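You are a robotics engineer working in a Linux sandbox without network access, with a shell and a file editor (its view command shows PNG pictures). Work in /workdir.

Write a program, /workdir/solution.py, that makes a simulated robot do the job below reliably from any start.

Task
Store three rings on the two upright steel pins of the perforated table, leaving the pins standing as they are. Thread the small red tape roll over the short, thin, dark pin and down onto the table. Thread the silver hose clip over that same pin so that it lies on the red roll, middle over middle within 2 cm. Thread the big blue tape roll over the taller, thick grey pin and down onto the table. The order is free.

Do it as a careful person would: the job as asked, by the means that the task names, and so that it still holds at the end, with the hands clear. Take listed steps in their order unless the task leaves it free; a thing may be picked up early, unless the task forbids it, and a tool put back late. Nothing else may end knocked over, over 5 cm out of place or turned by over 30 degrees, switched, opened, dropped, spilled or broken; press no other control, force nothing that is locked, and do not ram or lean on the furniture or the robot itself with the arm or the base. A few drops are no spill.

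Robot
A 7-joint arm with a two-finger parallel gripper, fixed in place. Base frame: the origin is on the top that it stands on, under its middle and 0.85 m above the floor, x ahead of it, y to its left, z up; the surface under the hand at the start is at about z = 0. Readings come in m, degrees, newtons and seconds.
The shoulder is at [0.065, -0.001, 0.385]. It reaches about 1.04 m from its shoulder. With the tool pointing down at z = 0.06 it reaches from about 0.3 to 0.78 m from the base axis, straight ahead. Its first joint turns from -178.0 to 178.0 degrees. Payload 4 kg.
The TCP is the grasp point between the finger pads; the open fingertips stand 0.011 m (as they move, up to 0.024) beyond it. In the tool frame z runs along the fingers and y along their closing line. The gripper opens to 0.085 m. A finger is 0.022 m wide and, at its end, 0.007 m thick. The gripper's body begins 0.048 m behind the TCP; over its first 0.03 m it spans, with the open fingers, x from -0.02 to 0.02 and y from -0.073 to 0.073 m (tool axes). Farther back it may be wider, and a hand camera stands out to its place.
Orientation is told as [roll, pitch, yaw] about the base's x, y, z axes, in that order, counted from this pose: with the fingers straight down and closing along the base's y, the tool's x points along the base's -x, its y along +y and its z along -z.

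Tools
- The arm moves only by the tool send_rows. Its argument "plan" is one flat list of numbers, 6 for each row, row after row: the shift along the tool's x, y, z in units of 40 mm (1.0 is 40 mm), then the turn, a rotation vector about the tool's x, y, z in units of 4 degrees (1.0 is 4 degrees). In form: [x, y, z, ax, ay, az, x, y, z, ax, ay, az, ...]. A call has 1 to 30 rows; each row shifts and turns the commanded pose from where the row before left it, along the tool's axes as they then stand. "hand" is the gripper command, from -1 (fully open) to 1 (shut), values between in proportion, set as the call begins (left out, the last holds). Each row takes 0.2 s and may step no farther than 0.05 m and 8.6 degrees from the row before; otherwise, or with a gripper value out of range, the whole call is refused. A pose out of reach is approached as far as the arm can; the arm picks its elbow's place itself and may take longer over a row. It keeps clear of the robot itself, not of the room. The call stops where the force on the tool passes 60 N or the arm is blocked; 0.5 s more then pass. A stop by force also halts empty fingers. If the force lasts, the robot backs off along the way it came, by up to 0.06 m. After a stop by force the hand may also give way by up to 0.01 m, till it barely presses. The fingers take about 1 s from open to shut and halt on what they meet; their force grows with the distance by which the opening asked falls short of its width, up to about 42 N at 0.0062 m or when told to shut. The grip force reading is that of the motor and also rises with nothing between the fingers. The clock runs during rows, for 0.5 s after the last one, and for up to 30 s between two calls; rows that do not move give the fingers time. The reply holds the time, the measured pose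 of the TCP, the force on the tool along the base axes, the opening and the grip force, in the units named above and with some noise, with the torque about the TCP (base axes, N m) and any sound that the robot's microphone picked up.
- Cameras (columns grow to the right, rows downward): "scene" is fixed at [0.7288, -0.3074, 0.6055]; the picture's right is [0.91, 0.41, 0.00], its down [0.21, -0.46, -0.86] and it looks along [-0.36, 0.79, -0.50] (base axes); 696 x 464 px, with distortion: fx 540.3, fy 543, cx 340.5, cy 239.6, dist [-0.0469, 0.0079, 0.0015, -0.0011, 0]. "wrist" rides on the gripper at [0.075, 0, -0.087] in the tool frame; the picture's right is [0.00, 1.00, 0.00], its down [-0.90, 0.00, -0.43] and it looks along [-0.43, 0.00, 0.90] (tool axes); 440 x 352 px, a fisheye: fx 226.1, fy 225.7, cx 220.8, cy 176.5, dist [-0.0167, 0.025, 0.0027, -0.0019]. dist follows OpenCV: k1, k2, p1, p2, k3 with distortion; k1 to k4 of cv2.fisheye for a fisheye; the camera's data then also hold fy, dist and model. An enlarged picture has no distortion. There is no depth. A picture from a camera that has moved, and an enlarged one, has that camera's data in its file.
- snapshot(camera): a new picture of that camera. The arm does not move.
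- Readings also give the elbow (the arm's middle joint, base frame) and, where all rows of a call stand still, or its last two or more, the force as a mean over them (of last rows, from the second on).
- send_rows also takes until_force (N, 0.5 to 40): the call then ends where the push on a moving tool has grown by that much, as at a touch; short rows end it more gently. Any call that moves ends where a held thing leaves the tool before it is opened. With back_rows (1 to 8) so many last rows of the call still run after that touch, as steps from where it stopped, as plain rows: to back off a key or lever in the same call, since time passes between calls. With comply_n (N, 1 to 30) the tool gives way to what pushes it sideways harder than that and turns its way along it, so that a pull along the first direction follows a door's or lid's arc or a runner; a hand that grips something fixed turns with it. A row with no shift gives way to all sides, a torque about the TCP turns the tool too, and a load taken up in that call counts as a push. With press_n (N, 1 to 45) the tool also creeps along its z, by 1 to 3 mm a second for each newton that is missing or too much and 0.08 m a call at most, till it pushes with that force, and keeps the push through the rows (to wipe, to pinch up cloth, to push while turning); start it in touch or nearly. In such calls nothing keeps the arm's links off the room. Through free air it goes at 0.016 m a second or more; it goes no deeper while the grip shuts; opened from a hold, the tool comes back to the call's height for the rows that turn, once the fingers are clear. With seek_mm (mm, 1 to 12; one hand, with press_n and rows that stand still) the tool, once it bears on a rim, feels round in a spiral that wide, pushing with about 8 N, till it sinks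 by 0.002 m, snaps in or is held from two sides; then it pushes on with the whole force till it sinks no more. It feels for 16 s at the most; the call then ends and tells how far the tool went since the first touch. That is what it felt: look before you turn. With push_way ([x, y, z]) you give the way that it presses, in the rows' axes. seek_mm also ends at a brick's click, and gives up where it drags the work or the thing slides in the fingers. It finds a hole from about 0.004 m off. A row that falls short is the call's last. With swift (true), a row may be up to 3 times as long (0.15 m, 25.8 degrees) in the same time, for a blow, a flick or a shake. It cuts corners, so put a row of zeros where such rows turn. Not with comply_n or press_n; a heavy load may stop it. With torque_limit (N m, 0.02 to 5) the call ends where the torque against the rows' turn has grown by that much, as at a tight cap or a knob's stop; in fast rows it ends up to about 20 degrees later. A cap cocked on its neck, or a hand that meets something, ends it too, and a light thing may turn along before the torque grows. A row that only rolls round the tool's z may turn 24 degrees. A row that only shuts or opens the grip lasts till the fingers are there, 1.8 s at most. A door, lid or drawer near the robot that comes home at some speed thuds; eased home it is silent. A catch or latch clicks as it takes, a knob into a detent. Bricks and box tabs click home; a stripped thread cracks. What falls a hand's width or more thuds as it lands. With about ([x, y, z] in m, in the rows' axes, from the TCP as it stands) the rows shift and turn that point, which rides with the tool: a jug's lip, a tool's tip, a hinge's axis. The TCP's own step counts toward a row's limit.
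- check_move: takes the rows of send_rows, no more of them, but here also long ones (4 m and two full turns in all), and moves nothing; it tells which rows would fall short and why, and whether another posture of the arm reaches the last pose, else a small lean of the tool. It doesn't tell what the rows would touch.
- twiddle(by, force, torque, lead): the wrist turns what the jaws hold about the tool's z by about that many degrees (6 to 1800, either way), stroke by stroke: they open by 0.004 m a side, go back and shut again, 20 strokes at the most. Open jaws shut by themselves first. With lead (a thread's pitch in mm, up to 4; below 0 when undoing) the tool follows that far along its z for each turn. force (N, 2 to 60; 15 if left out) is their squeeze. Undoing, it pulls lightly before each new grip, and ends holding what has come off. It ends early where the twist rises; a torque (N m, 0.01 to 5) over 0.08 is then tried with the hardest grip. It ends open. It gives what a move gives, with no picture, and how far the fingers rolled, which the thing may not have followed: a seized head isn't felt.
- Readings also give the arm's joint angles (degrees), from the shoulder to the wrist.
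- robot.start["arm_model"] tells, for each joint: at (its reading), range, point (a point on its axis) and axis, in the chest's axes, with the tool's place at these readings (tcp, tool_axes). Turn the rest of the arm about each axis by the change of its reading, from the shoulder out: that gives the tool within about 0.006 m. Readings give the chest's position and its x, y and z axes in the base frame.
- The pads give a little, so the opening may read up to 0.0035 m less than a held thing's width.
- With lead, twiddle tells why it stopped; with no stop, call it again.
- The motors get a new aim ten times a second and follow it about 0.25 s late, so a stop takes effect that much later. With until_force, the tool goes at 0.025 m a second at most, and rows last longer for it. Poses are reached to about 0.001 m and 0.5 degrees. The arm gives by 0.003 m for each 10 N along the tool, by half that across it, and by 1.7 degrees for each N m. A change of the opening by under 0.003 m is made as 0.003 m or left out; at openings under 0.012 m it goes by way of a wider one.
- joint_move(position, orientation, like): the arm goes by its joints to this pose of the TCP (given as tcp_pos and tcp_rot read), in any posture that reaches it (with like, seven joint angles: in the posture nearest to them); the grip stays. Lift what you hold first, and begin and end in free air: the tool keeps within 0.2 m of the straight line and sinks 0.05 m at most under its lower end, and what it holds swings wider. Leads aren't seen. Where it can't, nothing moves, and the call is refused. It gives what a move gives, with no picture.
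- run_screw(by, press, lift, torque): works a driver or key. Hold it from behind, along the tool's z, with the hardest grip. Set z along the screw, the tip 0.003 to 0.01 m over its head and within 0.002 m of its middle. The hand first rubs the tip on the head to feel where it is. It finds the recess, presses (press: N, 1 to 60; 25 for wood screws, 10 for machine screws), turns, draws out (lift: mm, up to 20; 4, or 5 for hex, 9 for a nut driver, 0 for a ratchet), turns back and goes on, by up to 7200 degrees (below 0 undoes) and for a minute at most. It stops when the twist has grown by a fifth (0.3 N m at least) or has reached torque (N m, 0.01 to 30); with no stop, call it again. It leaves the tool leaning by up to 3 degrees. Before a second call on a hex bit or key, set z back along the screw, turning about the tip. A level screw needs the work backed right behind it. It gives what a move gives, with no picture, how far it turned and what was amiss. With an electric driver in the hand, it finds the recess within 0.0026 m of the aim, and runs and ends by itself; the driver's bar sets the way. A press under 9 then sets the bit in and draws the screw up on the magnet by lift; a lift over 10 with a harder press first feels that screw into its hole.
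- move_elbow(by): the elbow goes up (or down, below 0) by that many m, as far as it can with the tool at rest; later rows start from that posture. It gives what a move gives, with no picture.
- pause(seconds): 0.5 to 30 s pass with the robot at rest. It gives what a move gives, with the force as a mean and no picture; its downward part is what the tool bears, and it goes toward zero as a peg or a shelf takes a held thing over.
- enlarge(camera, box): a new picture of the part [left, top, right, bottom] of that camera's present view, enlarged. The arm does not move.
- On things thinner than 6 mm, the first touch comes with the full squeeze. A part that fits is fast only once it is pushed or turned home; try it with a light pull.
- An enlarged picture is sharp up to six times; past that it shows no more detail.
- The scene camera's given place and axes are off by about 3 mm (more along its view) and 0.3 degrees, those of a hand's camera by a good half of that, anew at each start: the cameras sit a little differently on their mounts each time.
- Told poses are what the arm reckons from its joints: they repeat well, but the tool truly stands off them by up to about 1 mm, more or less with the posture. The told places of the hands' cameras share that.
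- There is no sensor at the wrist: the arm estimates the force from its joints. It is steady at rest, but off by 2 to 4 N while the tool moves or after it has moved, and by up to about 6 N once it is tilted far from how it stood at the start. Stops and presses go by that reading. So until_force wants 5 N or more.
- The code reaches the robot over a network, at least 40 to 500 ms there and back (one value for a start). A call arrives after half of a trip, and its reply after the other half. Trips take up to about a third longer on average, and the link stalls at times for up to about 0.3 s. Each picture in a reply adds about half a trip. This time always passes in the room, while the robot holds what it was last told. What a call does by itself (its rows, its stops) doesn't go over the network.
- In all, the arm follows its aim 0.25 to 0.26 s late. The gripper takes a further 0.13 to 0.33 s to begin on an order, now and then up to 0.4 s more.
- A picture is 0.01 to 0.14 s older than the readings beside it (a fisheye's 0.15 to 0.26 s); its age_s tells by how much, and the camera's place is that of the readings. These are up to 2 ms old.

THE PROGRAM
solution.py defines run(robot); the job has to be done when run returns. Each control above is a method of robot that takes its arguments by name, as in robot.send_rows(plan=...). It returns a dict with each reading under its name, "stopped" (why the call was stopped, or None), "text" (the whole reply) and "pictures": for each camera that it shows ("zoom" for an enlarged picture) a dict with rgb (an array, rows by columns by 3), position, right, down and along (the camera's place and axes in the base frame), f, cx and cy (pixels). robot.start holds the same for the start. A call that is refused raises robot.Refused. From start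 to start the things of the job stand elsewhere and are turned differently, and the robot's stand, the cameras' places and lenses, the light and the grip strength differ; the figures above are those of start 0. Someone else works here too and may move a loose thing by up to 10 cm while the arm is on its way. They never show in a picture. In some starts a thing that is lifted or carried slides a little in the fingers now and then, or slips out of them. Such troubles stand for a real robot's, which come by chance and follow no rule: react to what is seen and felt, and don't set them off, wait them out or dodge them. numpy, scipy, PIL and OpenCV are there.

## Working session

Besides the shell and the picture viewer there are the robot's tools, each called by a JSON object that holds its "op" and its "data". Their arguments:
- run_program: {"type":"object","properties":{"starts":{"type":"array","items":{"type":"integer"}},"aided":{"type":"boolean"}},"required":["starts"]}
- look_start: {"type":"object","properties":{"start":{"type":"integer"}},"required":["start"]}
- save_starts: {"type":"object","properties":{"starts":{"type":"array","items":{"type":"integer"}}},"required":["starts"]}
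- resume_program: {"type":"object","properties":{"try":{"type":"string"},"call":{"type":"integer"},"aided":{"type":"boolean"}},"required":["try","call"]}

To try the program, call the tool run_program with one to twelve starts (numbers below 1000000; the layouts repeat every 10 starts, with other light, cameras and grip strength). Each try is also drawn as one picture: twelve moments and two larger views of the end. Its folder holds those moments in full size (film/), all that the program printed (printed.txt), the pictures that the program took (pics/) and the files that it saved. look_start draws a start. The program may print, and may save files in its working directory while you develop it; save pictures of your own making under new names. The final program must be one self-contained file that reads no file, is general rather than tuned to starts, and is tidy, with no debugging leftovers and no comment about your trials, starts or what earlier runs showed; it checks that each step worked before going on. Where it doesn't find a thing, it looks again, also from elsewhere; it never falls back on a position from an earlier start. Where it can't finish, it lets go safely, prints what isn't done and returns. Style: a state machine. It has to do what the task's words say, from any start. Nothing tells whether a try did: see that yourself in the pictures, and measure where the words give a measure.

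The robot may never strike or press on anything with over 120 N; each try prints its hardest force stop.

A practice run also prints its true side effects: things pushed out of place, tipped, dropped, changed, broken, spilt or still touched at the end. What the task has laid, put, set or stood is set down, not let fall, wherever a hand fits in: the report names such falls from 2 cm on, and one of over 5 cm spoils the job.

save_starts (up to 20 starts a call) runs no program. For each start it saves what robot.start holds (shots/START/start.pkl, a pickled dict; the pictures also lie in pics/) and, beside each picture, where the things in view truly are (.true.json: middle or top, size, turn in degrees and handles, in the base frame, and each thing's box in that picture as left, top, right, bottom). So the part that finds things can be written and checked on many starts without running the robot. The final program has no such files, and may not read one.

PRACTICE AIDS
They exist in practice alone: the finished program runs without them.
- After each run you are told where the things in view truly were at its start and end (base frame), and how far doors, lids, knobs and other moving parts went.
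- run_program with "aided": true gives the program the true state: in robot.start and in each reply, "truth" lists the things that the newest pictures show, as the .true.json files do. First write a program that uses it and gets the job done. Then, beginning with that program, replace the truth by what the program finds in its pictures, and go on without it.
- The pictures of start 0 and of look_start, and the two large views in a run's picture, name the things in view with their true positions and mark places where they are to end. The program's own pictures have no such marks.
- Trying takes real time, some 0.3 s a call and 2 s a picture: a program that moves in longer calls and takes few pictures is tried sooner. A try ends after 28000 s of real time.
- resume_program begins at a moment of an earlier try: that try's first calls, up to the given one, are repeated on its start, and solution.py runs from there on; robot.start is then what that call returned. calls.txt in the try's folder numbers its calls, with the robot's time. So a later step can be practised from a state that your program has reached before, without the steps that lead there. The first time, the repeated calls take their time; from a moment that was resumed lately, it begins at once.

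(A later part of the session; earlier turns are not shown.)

```bash
cd /workdir; cat src/f_job.py
```

```text
# ---------------------------------------------------------------------- the state machine

class State(Enum):
    SURVEY = auto()      # sweep the camera over the table and map it
    FIND_PINS = auto()   # measure both pins, and with them the camera's mount
    CHOOSE = auto()      # take up the next ring that is not stored
    LOCATE = auto()      # look closely where the ring should be
    SEARCH = auto()      # look for it further afield
    RIGHT = auto()       # pick it up to lay it flat, if it leans or stands on edge
    TURN_OVER = auto()   # pick it up to turn it back, if it has fallen upside down
    REACH = auto()       # bring the open fingers around it
    GRIP = auto()        # shut them and lift it
    CARRY = auto()       # bring it over its pin
    THREAD = auto()      # lower it until the pin is through
    SEAT = auto()        # lower it until it bears
    RELEASE = auto()     # let go and withdraw
    PUT_DOWN = auto()    # lay it on a free spot instead
    RECOVER = auto()     # get clear after a slip or a stopped move
    REVIEW = auto()      # inspect all that is stored
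    FINISH = auto()      # leave the hand empty and clear, and report


SWEEPS = ((8, 22, 36, 50, 64), (71, 57, 43, 29, 15, 1), (-13, -27, -41), (78, 92))
MAP_LOW, MAP_HIGH = np.array([-0.1, -0.6]), np.array([1.0, 1.0])
MAX_PICKS = 20        # for each ring
MAX_SETBACKS = 3      # for each ring: times that it is not found or cannot be gripped
MAX_TURNS = 5         # attempts to turn the clip back over
MAX_MISHAPS = 40      # slips and stopped moves in all
ALOFT = 0.42          # height of the TCP at which the arm may change its posture
CARRY_HEIGHT = 0.035  # of a ring's foot over the table
HOVER_GAP = 0.012     # of a ring's foot over its pin
GRIP_RANGE = {RED: (0.056, 0.066), CLIP: (0.037, 0.055), BLUE: (0.013, 0.028)}

# Ways to look at a thing, as (lean of the tool, slant of the line of sight).
CLOSE_STYLES = ((0, -20), (20, 20), (30, 20), (40, 20), (45, 40))
WIDE_STYLES = ((20, 0), (30, 15), (45, 35))


class Job:
    def __init__(self, robot):
        self.robot = robot
        self.arm = Arm(robot)
        self.room = Room(robot.start["arm_model"], robot.start["chest position"])
        self.surveys = self.mishaps = self.turns = 0
        self.wide_views, self.search_views = [], []
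        self.pins_measured = False
        self.stored = set()
        self.picks = dict.fromkeys(PIN_OF, 0)
        self.setbacks = dict.fromkeys(PIN_OF, 0)
        self.upper_faces = {}    # of the rings, before they were first picked
        self.ring = None         # the ring in work
        self.parking = False     # whether it is only being moved out of the way
        self.planned = None      # how it should sit in the fingers
        self.hold = None         # how it does, while it is gripped
        self.origin = None       # the pose at which it was gripped
        self.heading = 0.0       # of the tool at the pin
        self.alignments = 0      # over the pin with this grip

    def run(self):
        state = State.SURVEY
        while state is not State.FINISH:
            try:
                state = getattr(self, state.name.lower())()
            except Exception as trouble:   # whatever cuts a step short: get clear, look again
                print(f"Step {state.name} was cut short: {trouble}")
                self.mishaps += 1
                state = State.RECOVER if self.mishaps < MAX_MISHAPS else State.FINISH
        self.finish()

    # ---- moving

    def station(self, bearing, radius=0.46, z=0.35, lean=22):
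        """A pose high over the table, at a bearing from the shoulder."""
        position = at_height(self.room.shoulder, z) + radius * direction(bearing)
        return Pose(position, attitude(bearing, lean))

    def go_aloft(self, bearing):
        """Rise over everything and take up a plain, elbow-up posture."""
        pose = self.arm.pose
        if pose.position[2] < 0.25:
            self.travel(self.station(self.room.bearing(pose.position)))
        try:
            self.arm.move(self.arm.pose.raised_to(ALOFT))
        except Stuck:   # far to the side, the post on the robot's stand can be in the arm's way
            self.arm.swing_to_front(15)
            self.arm.move(self.arm.pose.raised_to(ALOFT))
        with suppress(self.robot.Refused):   # a twisted arm is less handy, but it still works
            self.arm.set_posture(np.array([np.clip(bearing, -60, 60), 0, 0, 100, 0, 80, 0]))

    def travel(self, goal):
        """Go to a pose around or over all that is known to stand in the way, with the elbow up."""
        route = plan_route(self.room, self.arm.pose, goal, hand_spheres(self.arm.gap), self.hold)
        try:
            if route is None:
                raise Stuck("there is no clear way")
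            for corner in route:
                legs = int(self.arm.pose.difference(corner)[1] / 35) + 1
                for pose in self.arm.pose.towards(corner, np.arange(1, legs + 1) / legs):
                    self.arm.move(pose, 0.12 if self.hold else 0.2)
                    self.arm.raise_elbow(self.room.wrist_and_elbow(pose)[1][2])
        except Stuck:
            if not self.has_slipped():
                self.room.failed_poses.append(goal)
            raise
        self.check_grip()

    def feel(self, goal, step=0.004, force=7):
        """Creep to a pose with the ring in the hand; tells whether nothing was met."""
        arrived = self.arm.feel(goal, step, force)
        self.check_grip()
        return arrived

    def withdraw(self):
        """Lift the empty hand straight up, out of the things around it."""
        pose = self.arm.pose
        pins = [pin.height for pin in PINS if pin in self.room.things
                and level_distance(pose.position, self.room.things[pin].top) < 0.1]
        self.arm.feel(pose.raised_to(max(pins, default=BLUE.height) + 0.045), 0.005, 12)

    def has_slipped(self):
        if self.hold is None:
            return False
        least, most = GRIP_RANGE[self.ring]
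        reported = "left the tool" in (self.arm.reading["stopped"] or "")
        return reported or not least < self.arm.gap < most

    def check_grip(self):
        if self.has_slipped():
            raise Stuck("the ring is not in the fingers")

    def approach(self, hold, pose):
        """Bring the open fingers around the ring; tells whether it lies between them."""
        ring, arm = self.ring, self.arm
        self.picks[ring] += 1
        arm.open(APPROACH_GAP[ring])
        self.travel(pose.shifted(UP * 0.045))
        shift = self.shift_of(ring)
        if shift is None:
            return False
        self.planned, self.origin = hold, pose.shifted(shift)
        arm.move(self.origin.shifted(UP * 0.03), 0.1)
        arm.feel(self.origin, 0.005, 8)
        if self.shift_of(ring) is not None:
            if arm.pose.position[2] < self.origin.position[2] + 0.003:
                return True
            self.room.failed_poses.append(self.origin)
        self.withdraw()
        return False

    def lift(self):
        """Shut the fingers on the ring and raise it off its place."""
        self.arm.shut()
        self.hold = replace(self.planned, gap=max(self.planned.gap, self.arm.gap))
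        if self.has_slipped():
            self.room.failed_poses.append(self.origin)
        self.check_grip()
        self.feel(self.arm.pose.shifted(UP * CARRY_HEIGHT), 0.005, 12)

    def let_go(self):
        """Open just enough to free the ring, note where it should lie, and withdraw."""
        ring, top = self.ring, self.hold.sighting(self.arm.pose).top
        on_pin = level_distance(top, self.room.things[PIN_OF[ring]].top) < ring.bore
        foot = SEAT_HEIGHT[ring] if on_pin else 0.0
        self.room.things[ring] = Sighting(at_height(top, foot + ring.height), UP)
        gap, self.hold = self.hold.gap + RELEASE_SLACK[ring], None
        self.arm.open(gap)
        self.withdraw()

    # ---- looking

    def viewpoint(self, target, twist, styles, distance):
        """A clear pose from which the camera sees the target in one of the styles, or None."""
        options = []
        hand = hand_spheres(FULL_GAP)
        for (lean, slant), change, farther in product(styles, (0, 25, -25, 50, -50),
                                                      (0, 0.05, 0.12, 0.2)):
            heading = self.room.bearing(target) + np.clip(twist + change, -90, 90)
            camera = target - (distance + farther) * attitude(heading, slant)[:, 2]
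            axes = attitude(heading, lean)
            pose = Pose(camera - axes @ self.arm.camera_place, axes)
            if self.room.robot_clearance(pose, hand) > 0.015:
                cost = self.room.cost(pose, hand, floor=0.05) + abs(change) / 15 + 30 * farther
                options.append((cost, pose))
        return cheapest(options)

    def face(self, target, twist=0, styles=CLOSE_STYLES, distance=0.21):
        """Bring the camera to bear on a point; tells whether that is possible."""
        pose = self.viewpoint(target, twist, styles, distance)
        if pose is not None:
            if self.arm.is_twisted:
                self.go_aloft(self.room.bearing(target))
            self.travel(pose)
            if self.arm.gap < FULL_GAP - 0.004:
                self.arm.open(FULL_GAP)
        return pose is not None

    def taken(self, shape, stacked=False):
        """Other things that would mislead the search for a colourless shape, as (top, radius)."""
        if shape is CLIP:
            others, share = (RED, TALL_PIN) if stacked else (RED, *PINS), 0.6
        else:
            others, share = () if shape.tint or stacked else (RED, BLUE, *PINS), 1.0
        return [(seen.top, share * other.radius) for other, seen in self.room.things.items()
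                if other in others and other is not shape]

    def measure(self, shape, guess, slack=0.02):
        """Look for a shape near a guess from where the arm is; returns (view, sighting)."""
        view = self.arm.look_at(guess.top, shape.radius + slack + 0.008)
        stacked = self.pins_measured and level_distance(
            guess.top, self.room.things[PIN_OF.get(shape, shape)].top) < 0.04
        return view, recognise(shape, view, guess, slack, self.taken(shape, stacked))

    def shift_of(self, shape, limit=0.006):
        """How far a thing is from where it was noted, by another look; None if it is gone."""
        noted = self.room.things[shape]
        _, seen = self.measure(shape, noted, limit + 0.004)
        there = seen.score > SURE - 0.1 and level_distance(seen.top, noted.top) < limit
        return at_height(seen.top - noted.top, 0) if there else None

    def pin_stands(self, pin):
        """Look at a pin again and note any change: it sits loosely, so a knock may tilt it."""
        shift = self.shift_of(pin, 0.015)
        if shift is not None and np.linalg.norm(shift) > 0.002:
            self.room.things[pin] = Sighting(self.room.things[pin].top + shift, UP)
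        return shift is not None

    def revisit_pin(self, pin):
        if self.face(self.room.things[pin].top):
            self.pin_stands(pin)

    def inspect(self, ring, guess, twists=(0,)):
        """Look closely at a place, from one side after another; tells whether the ring is there."""
        for twist in twists:
            if self.face(guess.top, twist):
                _, seen = self.measure(ring, guess)
                if seen.score >= SURE:
                    self.room.things[ring] = seen
                    return True
        return False

    def inspect_upset(self, ring, guess, reach):
        """Look around a place from three sides; tells whether the ring lies askew there."""
        if ring not in SPANNED:
            return False
        near = at_height(guess.top, ring.radius)
        views = [self.arm.look_at(near, ring.radius + reach)
                 for twist in (0, 60, -60) if self.face(near, twist)]
        seen = len(views) > 1 and recognise_upset(ring, views, near, reach, self.taken(ring))
        if seen:
            self.room.things[ring] = seen
        return bool(seen)

    def measure_pin(self, pin):
        """Looks at a pin from three sides, as (pin, view, sighting); empty if it is not found."""
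        for guess in self.guesses(pin, 4):
            self.room.things[pin] = guess
            looks = []
            for twist, style in ((0, (20, 20)), (60, (0, -20)), (-60, (0, -20))):
                if self.face(guess.top, twist, (style,)):
                    view, seen = self.measure(pin, guess)
                    first = looks[0][2] if looks else seen
                    if seen.score < SURE or level_distance(seen.top, first.top) > 0.009:
                        break
                    looks.append((pin, view, seen))
            if len(looks) >= 2:
                return looks
        self.room.things.pop(pin, None)
        return []

    def measure_hold(self, least_score=0.5):
        """See how the ring sits in the fingers; tells whether it could be made out."""
        pose = self.arm.pose
        guess = self.hold.sighting(pose)
        view = self.arm.look_at(guess.top, self.ring.radius + 0.016)
        seen = recognise_held(self.ring, view, guess)
        if seen.score < least_score or np.linalg.norm(seen.top - guess.top) > 0.008:
            self.arm.refresh()
            self.check_grip()
        if seen.score < least_score:
            return False
        self.hold = replace(self.hold, top=pose.to_tool(seen.top), axis=seen.axis @ pose.axes)
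        return True

    def is_near_pin(self, distance):
        """Whether the ring in work was last noted within a distance of its pin's axis."""
        things = self.room.things
        return level_distance(things[self.ring].top, things[PIN_OF[self.ring]].top) < distance

    def is_seated(self, ring):
        """Whether the ring was last seen lying level around its pin, on what should bear it."""
        seen, pin = self.room.things[ring], PIN_OF[ring]
        play = ring.bore - pin.radius
        around_pin = level_distance(seen.top, self.room.things[pin].top) < play + 0.004
        down = abs(seen.top[2] - SEAT_HEIGHT[ring] - ring.height) < 0.005 and seen.tilt < 8
        on_red = ring is not CLIP or (
            RED in self.stored and level_distance(seen.top, self.room.things[RED].top) < 0.02)
        return around_pin and down and on_red

    def has_fallen_over(self, ring):
        """Whether a mishap has left the ring lying on its other face."""
        seen = self.room.things[ring]
        return (self.mishaps > 0 and seen.tilt <= LEANING
                and seen.face * self.upper_faces.get(ring, 0) < 0)

    def scan(self, bearings):
        """Take pictures of the table from a row of stations."""
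        self.search_views = []
        if self.arm.is_twisted:
            self.go_aloft(bearings[0])
        if self.arm.gap < FULL_GAP - 0.004:
            self.travel(self.station(bearings[0]))
            self.arm.open(FULL_GAP)
        for bearing in bearings:
            self.travel(self.station(bearing))
            self.wide_views.append(self.arm.look())
            middle = at_height(self.room.shoulder, 0) + 0.66 * direction(bearing)
            self.search_views.append(self.arm.look_at(middle, 0.25))

    def guesses(self, shape, count):
        """The likeliest places of a shape in the pictures of the latest scan."""
        return candidates(shape, self.search_views, MAP_LOW, MAP_HIGH, self.taken(shape), count)

    def note_places(self, shapes):
        """Note where the latest scan shows each of the shapes."""
        for shape in shapes:
            for guess in self.guesses(shape, 1):
                self.room.things[shape] = guess

    # ---- the states

    def survey(self):
        if self.surveys == 2 * len(SWEEPS):
            return State.FINISH
        bearings = SWEEPS[self.surveys % len(SWEEPS)]
        way_back = np.linspace(max(bearings) + 6, min(bearings) - 4, 7)
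        self.arm.open(FULL_GAP)
        self.go_aloft(way_back[0])
        self.surveys += 1
        for bearing in way_back:
            self.arm.move(self.station(bearing, 0.33, 0.45, 0))
            self.wide_views.append(self.arm.look())
        earlier = self.search_views
        self.scan(bearings)
        self.search_views += earlier
        self.room.things.clear()
        self.note_places((RED, BLUE, *PINS, CLIP))
        self.room.berths = [seen.top for shape, seen in self.room.things.items() if shape.tint]
        self.room.set_clutter(height_map(self.wide_views, MAP_LOW, MAP_HIGH, Room.CELL), MAP_LOW)
        return State.FIND_PINS

    def find_pins(self):
        looks = [self.measure_pin(pin) for pin in PINS]
        if not all(looks):
            return State.SURVEY
        offset, places, misfit = mount_error(sum(looks, []))
        if misfit > 0.003:
            return State.SURVEY
        self.arm.mount_error = offset
        self.room.things.update({pin: Sighting(top, UP) for pin, top in places.items()})
        self.pins_measured = True
        return State.CHOOSE

    def choose(self):
        rings = [ring for ring in PIN_OF if ring not in self.stored
                 and self.picks[ring] < MAX_PICKS and self.setbacks[ring] < MAX_SETBACKS
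                 and (ring is not CLIP or RED in self.stored)]
        if not rings:
            return State.REVIEW
        self.ring, self.parking = min(rings, key=self.setbacks.get), False
        return State.LOCATE

    def locate(self):
        guess = self.room.things.get(self.ring)
        if guess is None or not self.inspect(self.ring, guess):
            return State.SEARCH
        return self.after_sighting()

    def after_sighting(self):
        seen, pin = self.room.things[self.ring], PIN_OF[self.ring]
        if self.is_near_pin(self.ring.bore):
            self.pin_stands(pin)
        if seen.face and not self.picks[self.ring]:
            self.upper_faces[self.ring] = seen.face
        if self.has_fallen_over(self.ring) and self.turns < MAX_TURNS:
            return State.TURN_OVER
        if self.is_seated(self.ring):
            self.stored.add(self.ring)
            return State.CHOOSE
        if seen.tilt > LEANING and self.inspect_upset(self.ring, seen, 0.03):
            return State.RIGHT
        if seen.top[2] < self.ring.height + 0.002 and all(
                level_distance(seen.top, berth) > 0.04 for berth in self.room.berths):
            self.room.berths.append(seen.top)
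        return State.REACH

    def search(self):
        ring = self.ring
        last = self.room.things.get(ring)
        if last is not None and self.face(at_height(last.top, 0), 0, WIDE_STYLES, 0.36):
            views = [self.arm.look_at(at_height(last.top, 0), 0.17)]
            guesses = candidates(ring, views, last.top - 0.25, last.top + 0.25, self.taken(ring), 2)
            if (any(self.inspect(ring, guess) for guess in guesses)
                    or self.inspect(ring, last, (50, -50))):
                return self.after_sighting()
        seat = at_height(self.room.things[PIN_OF[ring]].top, SEAT_HEIGHT[ring] + ring.height)
        if self.picks[ring] and self.inspect(ring, Sighting(seat, UP)):
            return self.after_sighting()
        if self.picks[ring] and self.inspect_upset(ring, last, 0.085):
            return State.RIGHT
        for bearings in SWEEPS:
            self.scan(bearings)
            guesses = self.guesses(ring, 3)
            if any(self.inspect(ring, guess, (0, 40)) for guess in guesses):
                return self.after_sighting()
            if (self.picks[ring] and ring.tint
                    and any(self.inspect_upset(ring, guess, 0.03) for guess in guesses)):
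                return State.RIGHT
        self.setbacks[ring] += 1
        return State.CHOOSE

    def right(self):
        ring, arm = self.ring, self.arm
        plan = plan_righting(self.room, ring)
        if plan is None or self.picks[ring] >= MAX_PICKS:
            return State.REACH
        self.picks[ring] += 1
        self.planned, self.origin = plan
        self.parking = True
        arm.open(APPROACH_GAP[ring])
        self.travel(self.origin.shifted(UP * 0.045))
        if not arm.feel(self.origin, 0.003, 7):
            self.room.failed_poses.append(self.origin)
            self.withdraw()
            return State.CHOOSE
        self.lift()
        return State.PUT_DOWN

    def turn_over(self):
        self.turns += 1
        self.parking = True
        plan = plan_grip(self.room, self.ring, TURNING_LEANS[:1], threaded=False)
        if plan is None:
            return State.REACH   # take it to a place with more room first
        if not self.approach(*plan):
            return State.LOCATE
        self.lift()
        self.hold = self.hold.overturned()
        return State.PUT_DOWN

    def reach(self):
        ring, room = self.ring, self.room
        plan = None if self.parking else plan_grip(room, ring, LEANS[ring], threaded=True)
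        if plan is None and not self.parking:
            self.parking = True
            pin_top = room.things[PIN_OF[ring]].top
            for other, seen in room.things.items():
                in_the_way = level_distance(seen.top, pin_top) < ring.radius + other.radius + 0.04
                if in_the_way and other not in (ring, *self.stored, *PINS):
                    self.ring = other
                    return State.LOCATE
        plan = plan or plan_grip(room, ring, LEANS[ring], threaded=False)
        if plan is None or self.picks[ring] >= MAX_PICKS:
            self.setbacks[ring] += 1
            return State.CHOOSE
        return State.GRIP if self.approach(*plan) else State.LOCATE

    def grip(self):
        self.alignments = 0
        self.lift()
        if not self.measure_hold():
            self.room.failed_poses.append(self.origin)
            self.feel(self.origin, 0.004, 6)
            return State.RELEASE
        return State.PUT_DOWN if self.parking else State.CARRY

    def over_pin(self, foot):
        return self.hold.pose_on_pin(self.room.things[PIN_OF[self.ring]].top, foot, self.heading)

    def carry(self):
        self.heading = plan_threading(self.room, self.hold, self.arm.pose)
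        self.alignments += 1
        if self.heading is None or self.alignments > 5:
            return State.PUT_DOWN
        hover = PIN_OF[self.ring].height + HOVER_GAP
        self.travel(self.over_pin(hover))
        if not self.measure_hold():
            return State.PUT_DOWN
        distance, angle = self.arm.pose.difference(self.over_pin(hover))
        return State.THREAD if distance < 0.005 and angle < 6 else State.CARRY

    def thread(self):
        pin = PIN_OF[self.ring]
        self.feel(self.over_pin(pin.height + 0.006))
        if self.feel(self.over_pin(pin.height - 0.010), 0.003):
            return State.SEAT
        self.feel(self.over_pin(pin.height + HOVER_GAP), 0.004, 12)
        self.measure_hold()
        return State.CARRY

    def seat(self):
        ring, rest = self.ring, SEAT_HEIGHT[self.ring]
        if self.feel(self.over_pin(rest + 0.005)):
            self.feel(self.over_pin(rest - 0.012), 0.0015, 6)
        if self.foot_height() > rest + 0.004:
            self.measure_hold(0.3)   # the pin hides part of the ring
        if self.foot_height() < rest + 0.010:
            return State.RELEASE
        self.room.failed_poses.append(self.over_pin(rest))
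        self.arm.refresh()
        self.check_grip()
        hover = self.over_pin(PIN_OF[ring].height + HOVER_GAP)
        self.feel(self.arm.pose.raised_to(hover.position[2]), 0.004, 10)
        self.alignments += 1
        return State.CARRY

    def foot_height(self):
        return self.hold.sighting(self.arm.pose).top[2] - self.ring.height

    def release(self):
        self.let_go()
        return State.LOCATE

    def set_down(self, pose):
        self.travel(pose.shifted(UP * CARRY_HEIGHT))
        self.feel(pose.shifted(-UP * 0.015), 0.003, 6)
        self.let_go()

    def put_down(self):
        self.set_down(plan_put_down(self.room, self.hold, self.arm.pose.position) or self.origin)
        if not self.parking:
            self.revisit_pin(PIN_OF[self.ring])
            self.scan(SWEEPS[0])
            self.note_places(ring for ring in (RED, BLUE, CLIP) if ring not in self.stored)
        return State.CHOOSE

    def recover(self):
        if self.has_slipped():
            self.let_go()
            if self.is_near_pin(self.ring.radius + 0.03):
                self.revisit_pin(PIN_OF[self.ring])
            return State.LOCATE
        if self.hold:
            self.arm.refresh()
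            self.check_grip()
            self.feel(self.arm.pose.shifted(UP * 0.015), 0.004, 12)
            return State.PUT_DOWN if self.parking else State.CARRY
        self.withdraw()
        self.go_aloft(self.room.bearing(self.arm.pose.position))
        return State.CHOOSE if self.pins_measured else State.SURVEY

    def review(self):
        for ring in [ring for ring in PIN_OF if ring in self.stored]:
            if not (self.inspect(ring, self.room.things[ring], (0, 50, -50))
                    and self.pin_stands(PIN_OF[ring]) and self.is_seated(ring)):
                self.stored.discard(ring)
                self.setbacks[ring] += 1
                return State.CHOOSE
        return State.FINISH

    def finish(self):
        with suppress(Stuck, self.robot.Refused):
            if self.hold and not self.has_slipped():
                self.set_down(self.origin)
        with suppress(Stuck, self.robot.Refused):
            if self.hold:
                self.arm.feel(self.arm.pose.shifted(-UP * self.arm.pose.position[2]), 0.003, 6)
                self.let_go()
            self.arm.feel(self.arm.pose.raised_to(0.16), 0.005, 15)
        missing = [ring for ring in PIN_OF if ring not in self.stored]
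        for ring in missing:
            print(f"Not done: the {ring.name} is not stored on the {PIN_OF[ring].name}.")
        if not missing:
            print("All three rings are stored on their pins.")


def run(robot):
    Job(robot).run()
```

```bash
cd /workdir; cat src/d_plan.py src/z_dev.py src/z_flip.py src/z_stress.py
```

```text
# ------------------------------------------------------------------- the hand and the room

FULL_GAP = 0.085
PAD_WIDTH = 0.022
RELEASE_SLACK = {RED: 0.010, CLIP: 0.010, BLUE: 0.005}   # how much the fingers open to let go
TURNING_LEANS = (60, -48)   # of the tool as it picks up and sets down a ring to turn it over


def fingertip(gap):
    """How far the fingertips stand beyond the TCP; they swing forward as they shut."""
    return np.sqrt(0.0575 ** 2 - (gap / 2 - 0.0055) ** 2) - 0.033


def hand_spheres(gap):
    """The hand as spheres (x, y, z, radius) in the tool frame."""
    tip, pad = fingertip(gap), gap / 2
    finger = np.array([
        (0.011, pad, tip), (0.011, pad + 0.008, tip), (0.011, pad + 0.015, tip - 0.008),
        (0.0135, pad + 0.016, tip - 0.030), (0.0135, pad + 0.033, tip - 0.044),
        (0.0135, pad + 0.034, tip - 0.055), (0.008, pad + 0.036, tip - 0.057),
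        (0.008, 0.066 + 0.08 * gap, -0.066 - 0.15 * gap), (0.02, 0.04, -0.09)])
    edge = np.vstack([np.linspace(a, b, 4, endpoint=False) for a, b in zip(finger, finger[1:])])
    skin = np.vstack([edge * (x, y, 1) for x in (-1, 0, 1) for y in (-1, 1)])
    body = [(0, 0, z, 0.042) for z in np.arange(-0.10, -0.2, -0.02)]
    back_box = [(-0.048, y, z, 0.016) for y in (-0.01, 0.01) for z in (-0.08, -0.10, -0.12)]
    camera = [(0.08, 0, -0.10, 0.027)] + [(0.06, y, -0.14, 0.03) for y in (-0.025, 0.025)]
    return np.vstack([np.c_[skin, np.zeros(len(skin))], body, back_box, camera])


@dataclass(frozen=True)
class Hold:
    """How a ring sits in the fingers: its top middle and axis in the tool frame."""
    ring: Shape
    top: np.ndarray
    axis: np.ndarray
    gap: float

    @classmethod
    def planned(cls, ring, lean, side, width, tip_height):
        """A grip `width` wide with the fingertips `tip_height` over the ring's foot.

        With `side` zero the fingers span the ring, else they pinch its wall on that side.
        """
        axes = attitude(0, lean)
        depth = ring.height - tip_height
        low_corner = axes @ (-PAD_WIDTH / 2, 0, fingertip(width))
        ahead = -0.002 if side else np.interp(lean, (0, 10, 25, 45, 60),
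                                              (0.011, 0.008, 0.0045, 0.002, -0.001))
        top = low_corner + (ahead, side * (ring.radius - width / 2), depth)
        return cls(ring, top @ axes, UP @ axes, width)

    @cached_property
    def level_axes(self):
        axes = attitude(0, 0)
        return swing(axes @ self.axis, UP) @ axes

    @cached_property
    def spheres(self):
        """The ring's wall as spheres in the tool frame."""
        size = min(0.009, self.ring.height / 2)
        reach = HOUSING_REACH if self.ring is CLIP else self.ring.radius
        middle = self.top - (self.ring.height - size) * self.axis
        centres = middle + (reach - size) * around(self.axis, 36)
        return np.c_[centres, np.full(len(centres), size)]

    @cached_property
    def pin_room(self):
        """The pin's widest margin in the bore, and its offset from the middle there.

        The offset is for heading zero. It keeps a finger that reaches into the bore off the pin.
        """
        ring, pin = self.ring, PIN_OF[self.ring]
        hand = np.vstack([hand_spheres(self.gap), hand_spheres(self.gap + RELEASE_SLACK[ring])])
        centres = self.pose(UP * (SEAT_HEIGHT[ring] + ring.height), 0).to_base(hand[:, :3])
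        low = centres[:, 2] - hand[:, 3] < pin.height + 0.002
        offsets = level_grid((-0.018, -0.018), (0.0185, 0.0185), 0.001, 0).reshape(-1, 3)
        to_hand = (level_distance(offsets[:, None], centres[low]) - hand[low, 3]).min(1, initial=1)
        margins = np.minimum(to_hand, ring.bore - np.linalg.norm(offsets, axis=1)) - pin.radius
        return margins.max(), offsets[margins.argmax()]

    def pose_on_pin(self, pin_top, foot, heading):
        """The tool pose that holds the ring level around a pin, with its foot at a height."""
        middle = pin_top - turn("z", heading) @ self.pin_room[1]
        return self.pose(at_height(middle, foot + self.ring.height), heading)

    def pose(self, top, heading, axis=UP):
        """The tool pose that puts the ring's top middle at `top`, along `axis`."""
        axes = turn("z", heading) @ self.level_axes
        if axis is not UP:
            axes = swing(UP, axis) @ axes
        return Pose(top - axes @ self.top, axes)

    def overturned(self):
        """The hold to assume so that the ring is set down on its edge, tipped past upright."""
        axis = UP @ attitude(0, TURNING_LEANS[1])
        middle = self.top - self.axis * self.ring.height / 2
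        return replace(self, top=middle + (self.ring.height - self.ring.radius) * axis, axis=axis)

    def sighting(self, pose):
        return Sighting(pose.to_base(self.top), pose.axes @ self.axis)


class Room:
    """What is known to stand on the table, and how near the robot comes to it."""
    CELL = 0.005

    def __init__(self, arm_model, chest):
        joints = np.array(arm_model["point"]) + chest
        self.shoulder = at_height(joints[0], joints[1, 2])
        self.upper_arm = np.linalg.norm(joints[3] - joints[1])
        self.forearm = np.linalg.norm(joints[5] - joints[3])
        self.hand_length = np.linalg.norm(np.add(arm_model["tcp"], chest) - joints[5])
        self.things = {}
        self.berths = []         # where rings have lain on the bare table
        self.failed_poses = []   # to be avoided from now on
        self.corner = self.distances = None

    def bearing(self, point):
        return azimuth_of(point - self.shoulder)

    def twist(self, pose):
        """How far the tool is turned from heading straight away from the shoulder."""
        return wrap(pose.heading - self.bearing(pose.position))

    def set_clutter(self, heights, low):
        """Keep the distance from all in a height map that is not a thing of the job."""
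        grid = level_grid(low, low + self.CELL * (np.array(heights.shape) - 0.5), self.CELL, 0)
        for shape, sighting in self.things.items():
            near = level_distance(grid, sighting.top) < shape.radius + 0.025
            heights = heights * ~(near & (heights < shape.height + 0.025))
        free = heights[..., None] <= np.arange(0, 0.42, self.CELL)
        self.corner = at_height(low, 0)
        self.distances = np.float32(ndimage.distance_transform_edt(free)) * self.CELL

    def cylinders(self, ignore):
        """(middle of the top, radius, bore) of each known obstacle."""
        for shape, seen in self.things.items():
            if shape not in ignore:
                rise = shape.radius * np.sin(np.radians(seen.tilt))
                yield seen.top + UP * rise, shape.radius, shape.bore
                if shape is CLIP and seen.housing is not None:
                    yield seen.top + 0.019 * seen.housing, 0.014, 0

    def clearance(self, centres, radii=0.0, ignore=()):
        """The least distance from some spheres to any obstacle."""
        least = 0.1
        if self.distances is not None:
            cells = ((centres - self.corner) / self.CELL).T
            distances = ndimage.map_coordinates(self.distances, cells, order=1, mode="nearest")
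            least = min(least, (np.where(distances > 0, distances, -1e-3) - radii).min())
        for top, radius, bore in self.cylinders(ignore):
            off_axis = level_distance(centres, top)
            beside = np.maximum(off_axis - radius, bore - off_axis if bore else -1)
            above = centres[:, 2] - top[2]
            outside = np.hypot(np.maximum(beside, 0), np.maximum(above, 0))
            distances = np.where(outside > 0, outside, np.maximum(beside, above))
            least = min(least, (distances - radii).min())
        return least

    def wrist_and_elbow(self, pose):
        """The arm's outer joints with the elbow up, and how much reach it has to spare."""
        wrist = pose.position - self.hand_length * pose.axes[:, 2]
        span = np.linalg.norm(wrist - self.shoulder)
        out = (wrist - self.shoulder) / span
        along = (span ** 2 + self.upper_arm ** 2 - self.forearm ** 2) / (2 * span)
        rise = np.sqrt(max(self.upper_arm ** 2 - along ** 2, 0))
        elbow = self.shoulder + along * out + rise * unit(UP - out * out[2])
        return wrist, elbow, min(self.upper_arm + self.forearm - span, span - 0.28)

    def robot_clearance(self, pose, spheres, ignore=()):
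        """Clearance of the hand (given as spheres) and, with a margin, of the arm behind it."""
        wrist, elbow, _ = self.wrist_and_elbow(pose)
        flange = pose.to_base(UP * -0.2)
        links = np.vstack([np.linspace(flange, wrist, 5), np.linspace(wrist, elbow, 6)])
        radii = np.r_[spheres[:, 3], np.linspace(0.055, 0.075, 5), np.linspace(0.075, 0.11, 6)]
        return self.clearance(np.vstack([pose.to_base(spheres[:, :3]), links]), radii, ignore)

    def cost(self, pose, spheres, ignore=(), floor=0.0):
        """How awkward a pose is; infinite if it is out of reach or collides."""
        wrist, elbow, spare = self.wrist_and_elbow(pose)
        lowest = (pose.to_base(spheres[:, :3])[:, 2] - spheres[:, 3]).min()
        if spare < 0.008 or lowest < floor:
            return np.inf
        clearance = self.robot_clearance(pose, spheres, ignore)
        if clearance <= 0:
            return np.inf
        # The wrist works well when it is bent inwards or sideways, not straight or backwards.
        side = direction(self.bearing(wrist) + 90)
        inwards = np.cross(side, unit(wrist - elbow))
        bend = np.hypot(max(inwards @ pose.axes[:, 2], 0), side @ pose.axes[:, 2])
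        failures = sum(np.exp(-np.sum((pose.axes - failed.axes) ** 2) / 0.4)
                       for failed in self.failed_poses
                       if np.linalg.norm(pose.position - failed.position) < 0.025)
        return (8 * np.exp(-clearance / 0.006) + 8 * np.exp(-spare / 0.012)
                + 2 * np.exp(-(bend / 0.32) ** 2) + (self.twist(pose) / 110) ** 2 + 5 * failures)


# ------------------------------------------------------------------------------- planning

SPANNED = (RED, CLIP)   # these fit between the fingers; the blue roll is pinched by its wall
TWISTS = np.arange(-90, 91, 10)
LEANS = {RED: range(0, 46, 5), CLIP: range(0, 46, 5), BLUE: (40, 45, 50)}
IDEAL_LEAN = {RED: 10, CLIP: 10, BLUE: 45}
TIP_HEIGHT = {RED: 0.003, CLIP: 0.0015, BLUE: 0.007}
GRIP_WIDTH = {RED: 0.062, CLIP: 0.042, BLUE: 0.021}
APPROACH_GAP = {RED: 0.080, CLIP: 0.064, BLUE: 0.043}


def cheapest(options):
    """The choice with the least finite cost among (cost, choice) pairs, or None."""
    cost, choice = min(options, key=lambda option: option[0], default=(np.inf, None))
    return choice if np.isfinite(cost) else None


def threading_costs(room, hold):
    """The cost of setting the held ring down on its pin with each of the twists."""
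    ring, pin = hold.ring, PIN_OF[hold.ring]
    pin_top = room.things[pin].top
    hand = np.vstack([hand_spheres(hold.gap), hand_spheres(hold.gap + RELEASE_SLACK[ring])])
    margin = hold.pin_room[0]
    costs = np.full(len(TWISTS), 10 * np.exp(-margin / 0.003) if margin > 0.001 else np.inf)
    for i, heading in enumerate(room.bearing(pin_top) + TWISTS):
        pose = hold.pose_on_pin(pin_top, SEAT_HEIGHT[ring], heading)
        wall = room.clearance(pose.to_base(hold.spheres[:, :3]), hold.spheres[:, 3], STACK[ring])
        costs[i] += room.cost(pose, hand, STACK[ring], SEAT_HEIGHT[ring] - 0.005)
        costs[i] += 4 * np.exp(-wall / 0.006) if wall > -0.001 else np.inf
    return costs


def turning_costs(twist):
    """The cost of turning the hand from one twist to each of the twists."""
    return abs(TWISTS - wrap(twist)) / 120


def plan_threading(room, hold, pose):
    """The best heading for threading the ring that is now held at `pose`, or None."""
    twist = pose.heading - room.bearing(hold.sighting(pose).top)
    costs = threading_costs(room, hold) + turning_costs(twist)
    return cheapest(zip(costs, room.bearing(room.things[PIN_OF[hold.ring]].top) + TWISTS))


def housing_grip(sighting, heading):
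    """Cost and width of a grip across the clip, given where its screw housing lies."""
    off_line = abs(wrap(2 * (azimuth_of(sighting.housing) - heading - 90))) / 2
    cost = np.interp(off_line, [0, 12, 25, 50, 65, 90], [2.5, 2.5, 5, 5, 0.3, 0])
    return cost, off_line < 55


def plan_grip(room, ring, leans, threaded):
    """The best way to take a ring, as (hold, tool pose), or None if there is none.

    With `threaded`, the same grip must also serve to set the ring down on its pin.
    """
    seen = room.things[ring]
    axis = seen.axis if seen.tilt > 6 else UP
    best_cost, best = np.inf, None
    for lean, side, extra in product(leans, (0,) if ring in SPANNED else (-1, 1), (0, 0.003)):
        hold = Hold.planned(ring, lean, side, GRIP_WIDTH[ring], TIP_HEIGHT[ring] + extra)
        base_cost = ((lean - IDEAL_LEAN[ring]) / 25) ** 2 + 1000 * extra
        if base_cost >= best_cost:
            continue
        onward = threading_costs(room, hold) if threaded else np.zeros(len(TWISTS))
        hand = np.vstack([hand_spheres(hold.gap), hand_spheres(APPROACH_GAP[ring])])
        for twist in TWISTS:
            heading, top = room.bearing(seen.top) + twist, seen.top
            cost = base_cost + (onward + turning_costs(twist)).min()
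            if cost >= best_cost:
                continue
            if seen.housing is not None:
                awkward, on_housing = housing_grip(seen, heading)
                across = direction(heading + 90)
                cost += awkward
                top = top + on_housing * 0.0035 * np.sign(across @ seen.housing) * across
            pose = hold.pose(top, heading, axis)
            cost += room.cost(pose, hand, (ring,), 0.0005)
            if cost < best_cost:
                best_cost, best = cost, (hold, pose)
    return best


def plan_righting(room, ring):
    """A grip across a ring that leans or stands on edge, as (hold, tool pose), or None.

    The hold understates a steep tilt: laid down as if level, the ring touches the table
    with its edge and then topples flat by itself.
    """
    seen, width = room.things[ring], GRIP_WIDTH[ring]
    middle = seen.top - seen.axis * ring.height / 2
    hand = np.vstack([hand_spheres(width), hand_spheres(APPROACH_GAP[ring])])
    options = []
    for sense, lean, roll, ahead, depth in product((0, 180), range(-40, 41, 10),
                                                   (0, -15, 15, -30, 30),
                                                   (-0.007, 0, 0.007), (0.004, 0.008)):
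        axes = (Rotation.from_rotvec(roll * seen.axis, degrees=True).as_matrix()
                @ attitude(azimuth_of(seen.axis) + sense, lean))
        in_tool = np.array([ahead, 0, fingertip(width) - depth])
        pose = Pose(middle - axes @ in_tool, axes)
        x, _, z = seen.axis @ axes
        tilt = np.degrees(np.arctan(x / z))
        stated = np.clip(tilt, -40, 40)
        sag = ring.lowest(UP * ring.height / 2, turn("y", tilt - stated) @ UP)
        axis = turn("y", stated) @ -UP
        cost = (room.cost(pose, hand, (ring,), 0.0005)
                + (lean / 40) ** 2 + (roll / 25) ** 2 + 50 * abs(ahead) - 200 * depth)
        hold = Hold(ring, in_tool + (ring.height + sag) * axis, axis, width)
        options.append((cost, (hold, pose)))
    return cheapest(options)


def plan_put_down(room, hold, near):
    """The tool pose that lays the held ring on a free spot, or None.

    The spots lie between the places where rings have been seen on the bare table.
    """
    hand = hand_spheres(hold.gap + RELEASE_SLACK[hold.ring])
    options = []
    for a, b in combinations_with_replacement(room.berths[:6], 2):
        for spot in np.linspace(a, b, int(level_distance(a, b) / 0.03) + 1):
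            top = at_height(spot, hold.ring.height)
            space = min(level_distance(top, seen.top) - shape.radius - 0.045 * (shape in PINS)
                        for shape, seen in room.things.items()
                        if shape is not hold.ring) - hold.ring.radius
            for twist in TWISTS[::3] if space > 0.02 else ():
                pose = hold.pose(top, room.bearing(top) + twist)
                cost = room.cost(pose, hand, (hold.ring,), -0.008) + 5 * np.exp(-space / 0.03)
                options.append((cost + 5 * level_distance(top, near), pose))
    return cheapest(options)


def plan_route(room, start, goal, hand, hold):
    """Waypoints of a low and short clear way between two poses, or None.

    A held ring gets a wider berth, in case it slides, and goes around other things rather
    than over them, in case it slips.
    """
    spheres = np.vstack([hand, hold.spheres + (0, 0, 0, 0.003)]) if hold else hand
    ignore = (hold.ring,) if hold else ()
    across = direction(azimuth_of(goal.position - start.position) + 90)
    levels = np.arange(min(start.position[2], goal.position[2], 0.45), 0.46, 0.01)
    best_cost, best = np.inf, None
    for cost, z, aside in sorted((z + 0.4 * abs(aside), z, aside)
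                                 for z, aside in product(levels, (0, 0.05, -0.05, 0.10, -0.10))):
        if cost >= best_cost:
            break
        first, last = start.raised_to(z), goal.raised_to(z)
        bend = [first.towards(last, [0.5])[0].shifted(aside * across)] if aside else []
        corners = [first, *bend, last]
        poses = [pose for a, b in zip(corners, corners[1:])
                 for pose in a.towards(b, np.linspace(0, 1, 14))]
        if all(room.wrist_and_elbow(pose)[2] > 0.004
               and room.robot_clearance(pose, spheres, ignore) > 0.008 for pose in poses):
            if hold:
                shadows = [pose.to_base(hold.spheres[:, :3]) * (1, 1, 0) for pose in poses]
                cost += 0.15 * np.mean([room.clearance(shadow + UP * 0.008, 0, STACK[hold.ring])
                                        < 0.008 for shadow in shadows])
            if cost < best_cost:
                best_cost, best = cost, [*corners, goal]
    return best


# ======== development logging (not part of the final program)
import pickle as _pk, time as _tm, traceback as _tb
_L = []; _D = []; _T = {}
def _f(v):
    if isinstance(v, Sighting): return f"[{_f(v.top)} tilt{v.tilt:.0f} s{v.score:.2f}" + (f" h{azimuth_of(v.housing):.0f}]" if v.housing is not None else "]")
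    if isinstance(v, Pose): return f"<{_f(v.position)} h{v.heading:.0f} l{np.degrees(np.arccos(min(1,-v.axes[2,2]))):.0f}>"
    if isinstance(v, Hold): return f"Hold({_f(v.top)} ax{np.round(v.axis,2).tolist()} gap{v.gap*1000:.1f})"
    if isinstance(v, Shape): return v.name
    if isinstance(v, View): return "view"
    if isinstance(v, np.ndarray): return "(" + ",".join(f"{x*1000:.1f}" for x in v.ravel()[:6]) + ")"
    if isinstance(v, (tuple, list)): return "(" + " ".join(_f(x) for x in v[:6]) + ")"
    if isinstance(v, dict): return "{" + " ".join(_f(k) + ":" + _f(x) for k, x in v.items()) + "}"
    if isinstance(v, (float, np.floating)): return f"{v:.4g}"
    return str(v)[:40]
def _log(s):
    _L.append(s); open("log.txt", "a").write(s + "\n")
_NAMES = {RED: "insulating tape", BLUE: "masking tape", CLIP: "hose clip", SHORT_PIN: "short stop pin", TALL_PIN: "long stop pin"}
def _truth(shape):
    t = _T.get(_NAMES[shape])
    if not t: return ""
    c = np.array(t["centre"], float); c[2] += t["size"][2] / 2
    if shape is CLIP: c -= 0.0037 * direction(t["yaw"] - 90.0)
    return f" TRUE {_f(c)} tilt{t['tilt']} yaw{t['yaw']}"
class _Spy:
    def __init__(s, r): s._r = r; s.start = r.start; s.Refused = r.Refused; s.n = 0
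    def __getattr__(s, name):
        def call(**kw):
            r = getattr(s._r, name)(**kw); s.n += 1
            _T.update({t["name"]: t for t in r.get("truth", [])})
            if "tcp_pos" in r:
                o = {k: (round(v, 2) if isinstance(v, float) else v) for k, v in kw.items() if k in ("hand", "until_force")}
                _log(f"    #{s.n} t{r['t']} {name[:4]} n{len(kw.get('plan', []))//6} {o or ''} {_f(np.array(r['tcp_pos']))} {r['tcp_rot']} F{r['contact_force']} gap{r['finger_gap']*1000:.1f}/{r['gripper_force']} q{[round(q) for q in r['joint angles']]} e{r['elbow'][2]:.2f} {(r['stopped'] or '')[:48]} {r.get('sound', '')}")
            else: _log(f"    #{s.n} {name} {kw.get('box', '')}")
            return r
        return call
def _wrap(name, keep=False):
    fn = globals()[name]
    def w(*a, **k):
        t = _tm.process_time(); r = fn(*a, **k)
        sh = a[0] if isinstance(a[0], Shape) else None
        _log(f"  {name} {sh.name if sh else ''} -> {_f(r)}{_truth(sh) if sh and name == 'fit' else ''} {_tm.process_time()-t:.1f}s")
        if keep: _D.append((name, [{k: v for k, v in vars(x[0]).items() if k[0] != "_"} if isinstance(x, list) and x and isinstance(x[0], View) else dict(vars(x)) if isinstance(x, Sighting) else x.name if isinstance(x, Shape) else None if callable(x) else x for x in a], dict(vars(r)), dict(_T), _L[-1], _S[0]))
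        return r
    globals()[name] = w
_S = [""]
_wrap("fit", True)
for _n in ("candidates", "mount_error", "plan_grip", "plan_put_down", "plan_righting", "recognise_upset"): _wrap(_n)
def _state(name):
    fn = getattr(Job, name)
    def w(s):
        _S[0] = name
        _log(f"== {name.upper()} {s.ring.name if s.ring else ''} t{s.arm.reading['t']} {_f(s.hold) if s.hold else ''}")
        try: return fn(s)
        except Exception as e:
            _log(f"!! {type(e).__name__} {e}"[:200]); raise
    setattr(Job, name, w)
for _s in State:
    if hasattr(Job, _s.name.lower()): _state(_s.name.lower())
_pr = plan_route
def plan_route(*a):
    t = _tm.process_time(); r = _pr(*a)
    if r is None or len(r) > 3 or _tm.process_time() - t > 0.5: _log(f"  route {_f(r)} {_tm.process_time()-t:.1f}s")
    return r
def run(robot):
    job = Job(_Spy(robot))
    try: job.run()
    finally:
        _pk.dump(dict(fits=_D, wide=[vars(v) for v in job.wide_views[:12]], search=[vars(v) for v in job.search_views], truth=_T), open("dev.pkl", "wb"))

# ---- practice-only: have the clip turned over once on purpose, so that it must be turned back
_hfo = Job.has_fallen_over; _phase = [0]
def _h(s, ring):
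    if ring is CLIP and _phase[0] == 0:
        s.mishaps = max(s.mishaps, 1)
        f = s.room.things[ring].face
        if f * s.upper_faces.get(ring, 0) < 0: _phase[0] = 1; s.turns = 0; _log("!! FLIPPED")
        else: return s.room.things[ring].tilt <= LEANING
    return _hfo(s, ring)
Job.has_fallen_over = _h
_ch = Job.choose
def _c(s):
    s.picks[BLUE] = MAX_PICKS
    return _ch(s)
Job.choose = _c

# ---- practice-only fault injection: drop the small rings near their pin
_rng = np.random.default_rng(); _drops = {}
_move = Arm.move; _J = []
_init = Job.__init__
def _i(s, r): _init(s, r); _J.append(s)
Job.__init__ = _i
_N = {RED: 2, CLIP: 5, BLUE: 0}
def _m(s, goal, speed=0.2):
    job = _J[0]
    if job.hold and _S[0] == "carry" and _drops.get(job.ring, 0) < _N[job.ring]:
        pin = job.room.things[PIN_OF[job.ring]].top
        if level_distance(job.hold.sighting(goal).top, pin) < 0.02:
            d = s.pose.difference(goal)[0]
            want = _rng.uniform(job.ring.bore - 0.010, job.ring.radius + PIN_OF[job.ring].radius + 0.005)
            if d > want + 0.002:
                _drops[job.ring] = _drops.get(job.ring, 0) + 1
                mid = s.pose.towards(goal, [1 - want / d])[0]
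                _move(s, mid, speed); _log(f"!! INJECT {want*1000:.0f}")
                s.open(job.hold.gap + 0.012); s.shut()
                raise Stuck("injected, not in the fingers")
    return _move(s, goal, speed)
Arm.move = _m
```

```bash
cd /workdir; diff dev/final_v2.py <(cat src/[a-f]_*.py); cat dev/st.py; ls runs | tail -20
```

```text
53a54,58
> # Straight edges of that housing and of the screw's head: (along the screw, out from the middle).
> SCREW_EDGES = 0.001 * np.array([
>     [(-9, 22.5), (-9, 27.5)], [(-6, 29.5), (6, 29.5)], [(9, 22), (9, 28)],
>     [(10.5, 21.3), (14.5, 21.3)], [(10.5, 29), (14.5, 29)], [(15.5, 22.5), (15.5, 27.5)]])
> 
61a67
>     face: int = 0                # which face of the clip is up: 1 or -1, and 0 if unknown
352a359,372
> def upper_face(view, clip):
>     """Tell the clip's faces apart by the way that its screw's head points; 0 if that is unclear."""
>     field = view.edges(clip.top, 0.0002)
>     middle, outward = clip.top - clip.axis * CLIP.height / 2, around(clip.axis, 360)
>     marks = np.linspace(SCREW_EDGES[:, 0], SCREW_EDGES[:, 1], 9)
>     lead = 0.0
>     for face in (1, -1):
>         frames = np.stack([face * np.cross(clip.axis, outward), outward], 1)
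>         starts, ends = (view.project(middle + part.reshape(-1, 2) @ frames)
>                         for part in (marks[:-1], marks[1:]))
>         lead += face * edge_agreement(field, (starts + ends) / 2, ends - starts).mean(1).max()
>     return int(np.sign(lead)) if abs(lead) > 0.08 else 0
> 
> 
354c374
<     """Add the side on which the clip's shiny screw housing stands out from its band.
---
>     """Add the side on which the clip's shiny screw housing stands out, and its upper face.
364c384,385
<     return replace(clip, housing=outward[shine.argmax()], score=clip.score * (red.min() < 0.5))
---
>     return replace(clip, housing=outward[shine.argmax()], face=upper_face(view, clip),
>                    score=clip.score * (red.min() < 0.5))
494a516
> TURNING_LEANS = (60, -48)   # of the tool as it picks up and sets down a ring to turn it over
535c557,558
<         ahead = -0.002 if side else np.interp(lean, (0, 10, 25, 45), (0.011, 0.008, 0.0045, 0.002))
---
>         ahead = -0.002 if side else np.interp(lean, (0, 10, 25, 45, 60),
>                                               (0.011, 0.008, 0.0045, 0.002, -0.001))
579a603,608
>     def overturned(self):
>         """The hold to assume so that the ring is set down on its edge, tipped past upright."""
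>         axis = UP @ attitude(0, TURNING_LEANS[1])
>         middle = self.top - self.axis * self.ring.height / 2
>         return replace(self, top=middle + (self.ring.height - self.ring.radius) * axis, axis=axis)
> 
730,731c759,763
< def plan_grip(room, ring, threaded=True):
<     """The best way to take a ring, as (hold, tool pose), or None if there is none."""
---
> def plan_grip(room, ring, leans, threaded):
>     """The best way to take a ring, as (hold, tool pose), or None if there is none.
> 
>     With `threaded`, the same grip must also serve to set the ring down on its pin.
>     """
735c767
<     for lean, side, extra in product(LEANS[ring], (0,) if ring in SPANNED else (-1, 1), (0, 0.003)):
---
>     for lean, side, extra in product(leans, (0,) if ring in SPANNED else (-1, 1), (0, 0.003)):
801c833
<             for twist in (-40, 0, 40) if space > 0.02 else ():
---
>             for twist in TWISTS[::3] if space > 0.02 else ():
975a1008
>     TURN_OVER = auto()   # pick it up to turn it back, if it has fallen upside down
991a1025
> MAX_TURNS = 5         # attempts to turn the clip back over
1008c1042
<         self.surveys = self.mishaps = 0
---
>         self.surveys = self.mishaps = self.turns = 0
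1013a1048
>         self.upper_faces = {}    # of the rings, before they were first picked
1093a1129,1147
>     def approach(self, hold, pose):
>         """Bring the open fingers around the ring; tells whether it lies between them."""
>         ring, arm = self.ring, self.arm
>         self.picks[ring] += 1
>         arm.open(APPROACH_GAP[ring])
>         self.travel(pose.shifted(UP * 0.045))
>         shift = self.shift_of(ring)
>         if shift is None:
>             return False
>         self.planned, self.origin = hold, pose.shifted(shift)
>         arm.move(self.origin.shifted(UP * 0.03), 0.1)
>         arm.feel(self.origin, 0.005, 8)
>         if self.shift_of(ring) is not None:
>             if arm.pose.position[2] < self.origin.position[2] + 0.003:
>                 return True
>             self.room.failed_poses.append(self.origin)
>         self.withdraw()
>         return False
> 
1242a1297,1302
>     def has_fallen_over(self, ring):
>         """Whether a mishap has left the ring lying on its other face."""
>         seen = self.room.things[ring]
>         return (self.mishaps > 0 and seen.tilt <= LEANING
>                 and seen.face * self.upper_faces.get(ring, 0) < 0)
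> 
1319a1380,1383
>         if seen.face and not self.picks[self.ring]:
>             self.upper_faces[self.ring] = seen.face
>         if self.has_fallen_over(self.ring) and self.turns < MAX_TURNS:
>             return State.TURN_OVER
1358c1422
<         if plan is None or self.picks[ring] == MAX_PICKS:
---
>         if plan is None or self.picks[ring] >= MAX_PICKS:
1371a1436,1447
>     def turn_over(self):
>         self.turns += 1
>         self.parking = True
>         plan = plan_grip(self.room, self.ring, TURNING_LEANS[:1], threaded=False)
>         if plan is None:
>             return State.REACH   # take it to a place with more room first
>         if not self.approach(*plan):
>             return State.LOCATE
>         self.lift()
>         self.hold = self.hold.overturned()
>         return State.PUT_DOWN
> 
1373,1374c1449,1450
<         ring, arm, room = self.ring, self.arm, self.room
<         plan = None if self.parking else plan_grip(room, ring, threaded=True)
---
>         ring, room = self.ring, self.room
>         plan = None if self.parking else plan_grip(room, ring, LEANS[ring], threaded=True)
1383,1384c1459,1460
<         plan = plan or plan_grip(room, ring, threaded=False)
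<         if plan is None or self.picks[ring] == MAX_PICKS:
---
>         plan = plan or plan_grip(room, ring, LEANS[ring], threaded=False)
>         if plan is None or self.picks[ring] >= MAX_PICKS:
1387,1402c1463
<         self.picks[ring] += 1
<         self.planned, pose = plan
<         arm.open(APPROACH_GAP[ring])
<         self.travel(pose.shifted(UP * 0.045))
<         shift = self.shift_of(ring)
<         if shift is None:
<             return State.LOCATE
<         self.origin = pose.shifted(shift)
<         arm.move(self.origin.shifted(UP * 0.03), 0.1)
<         arm.feel(self.origin, 0.005, 8)
<         if self.shift_of(ring) is not None:
<             if arm.pose.position[2] < self.origin.position[2] + 0.003:
<                 return State.GRIP
<             room.failed_poses.append(self.origin)
<         self.withdraw()
<         return State.LOCATE
---
>         return State.GRIP if self.approach(*plan) else State.LOCATE
import sys,re
# compact trace: state sequence, exceptions, touches, worst errors
for run in sys.argv[1:]:
    L=open(f'/workdir/runs/{run}/log.txt').read().split('\n')
    out=[]; ring=''; emin=9; last=None; st=''
    for l in L:
        m=re.match(r'== (\w+) (\w*)',l)
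        if m:
            st=m[1]; r={'hose':'clip'}.get(m[2],m[2])
            if r!=ring and st not in('SURVEY','FIND_PINS'): out.append('|'+r+':'); ring=r
            if st not in('CHOOSE',): out.append(st[:3].lower() if st not in('REVIEW','RELEASE','RECOVER','SEARCH','FINISH','PUT_DOWN','RIGHT') else {'RIGHT':'RIGHT','REVIEW':'review','RELEASE':'rel','RECOVER':'RECOVER','SEARCH':'SEARCH','FINISH':'end','PUT_DOWN':'PUTDOWN'}[st])
        elif l.startswith('!!'): out.append('!'+('slip' if 'left' in l or 'not in the f' in l else l[3:40]))
        elif 'stopped' in l and 'force' in l:
            z=re.search(r'\((-?[\d.]+),(-?[\d.]+),(-?[\d.]+)\)',l); out.append(f'^{float(z[3]):.0f}')
        e=re.search(r' e(\d\.\d\d)',l)
        if e: emin=min(emin,float(e[1]))
        if ' join ' in l and st!='SURVEY': out.append('J')
        if ' move ' in l: out.append('E')
    print(run,' '.join(out),f'emin{emin}')
027_start1077
027_start1078
027_start1093
027_start6
028_start2000
028_start2001
028_start2002
028_start2003
028_start2004
028_start2005
028_start2006
028_start2007
028_start2008
028_start2009
028_start2010
028_start2011
029_start80
029_start84
029_start86
029_start89
```

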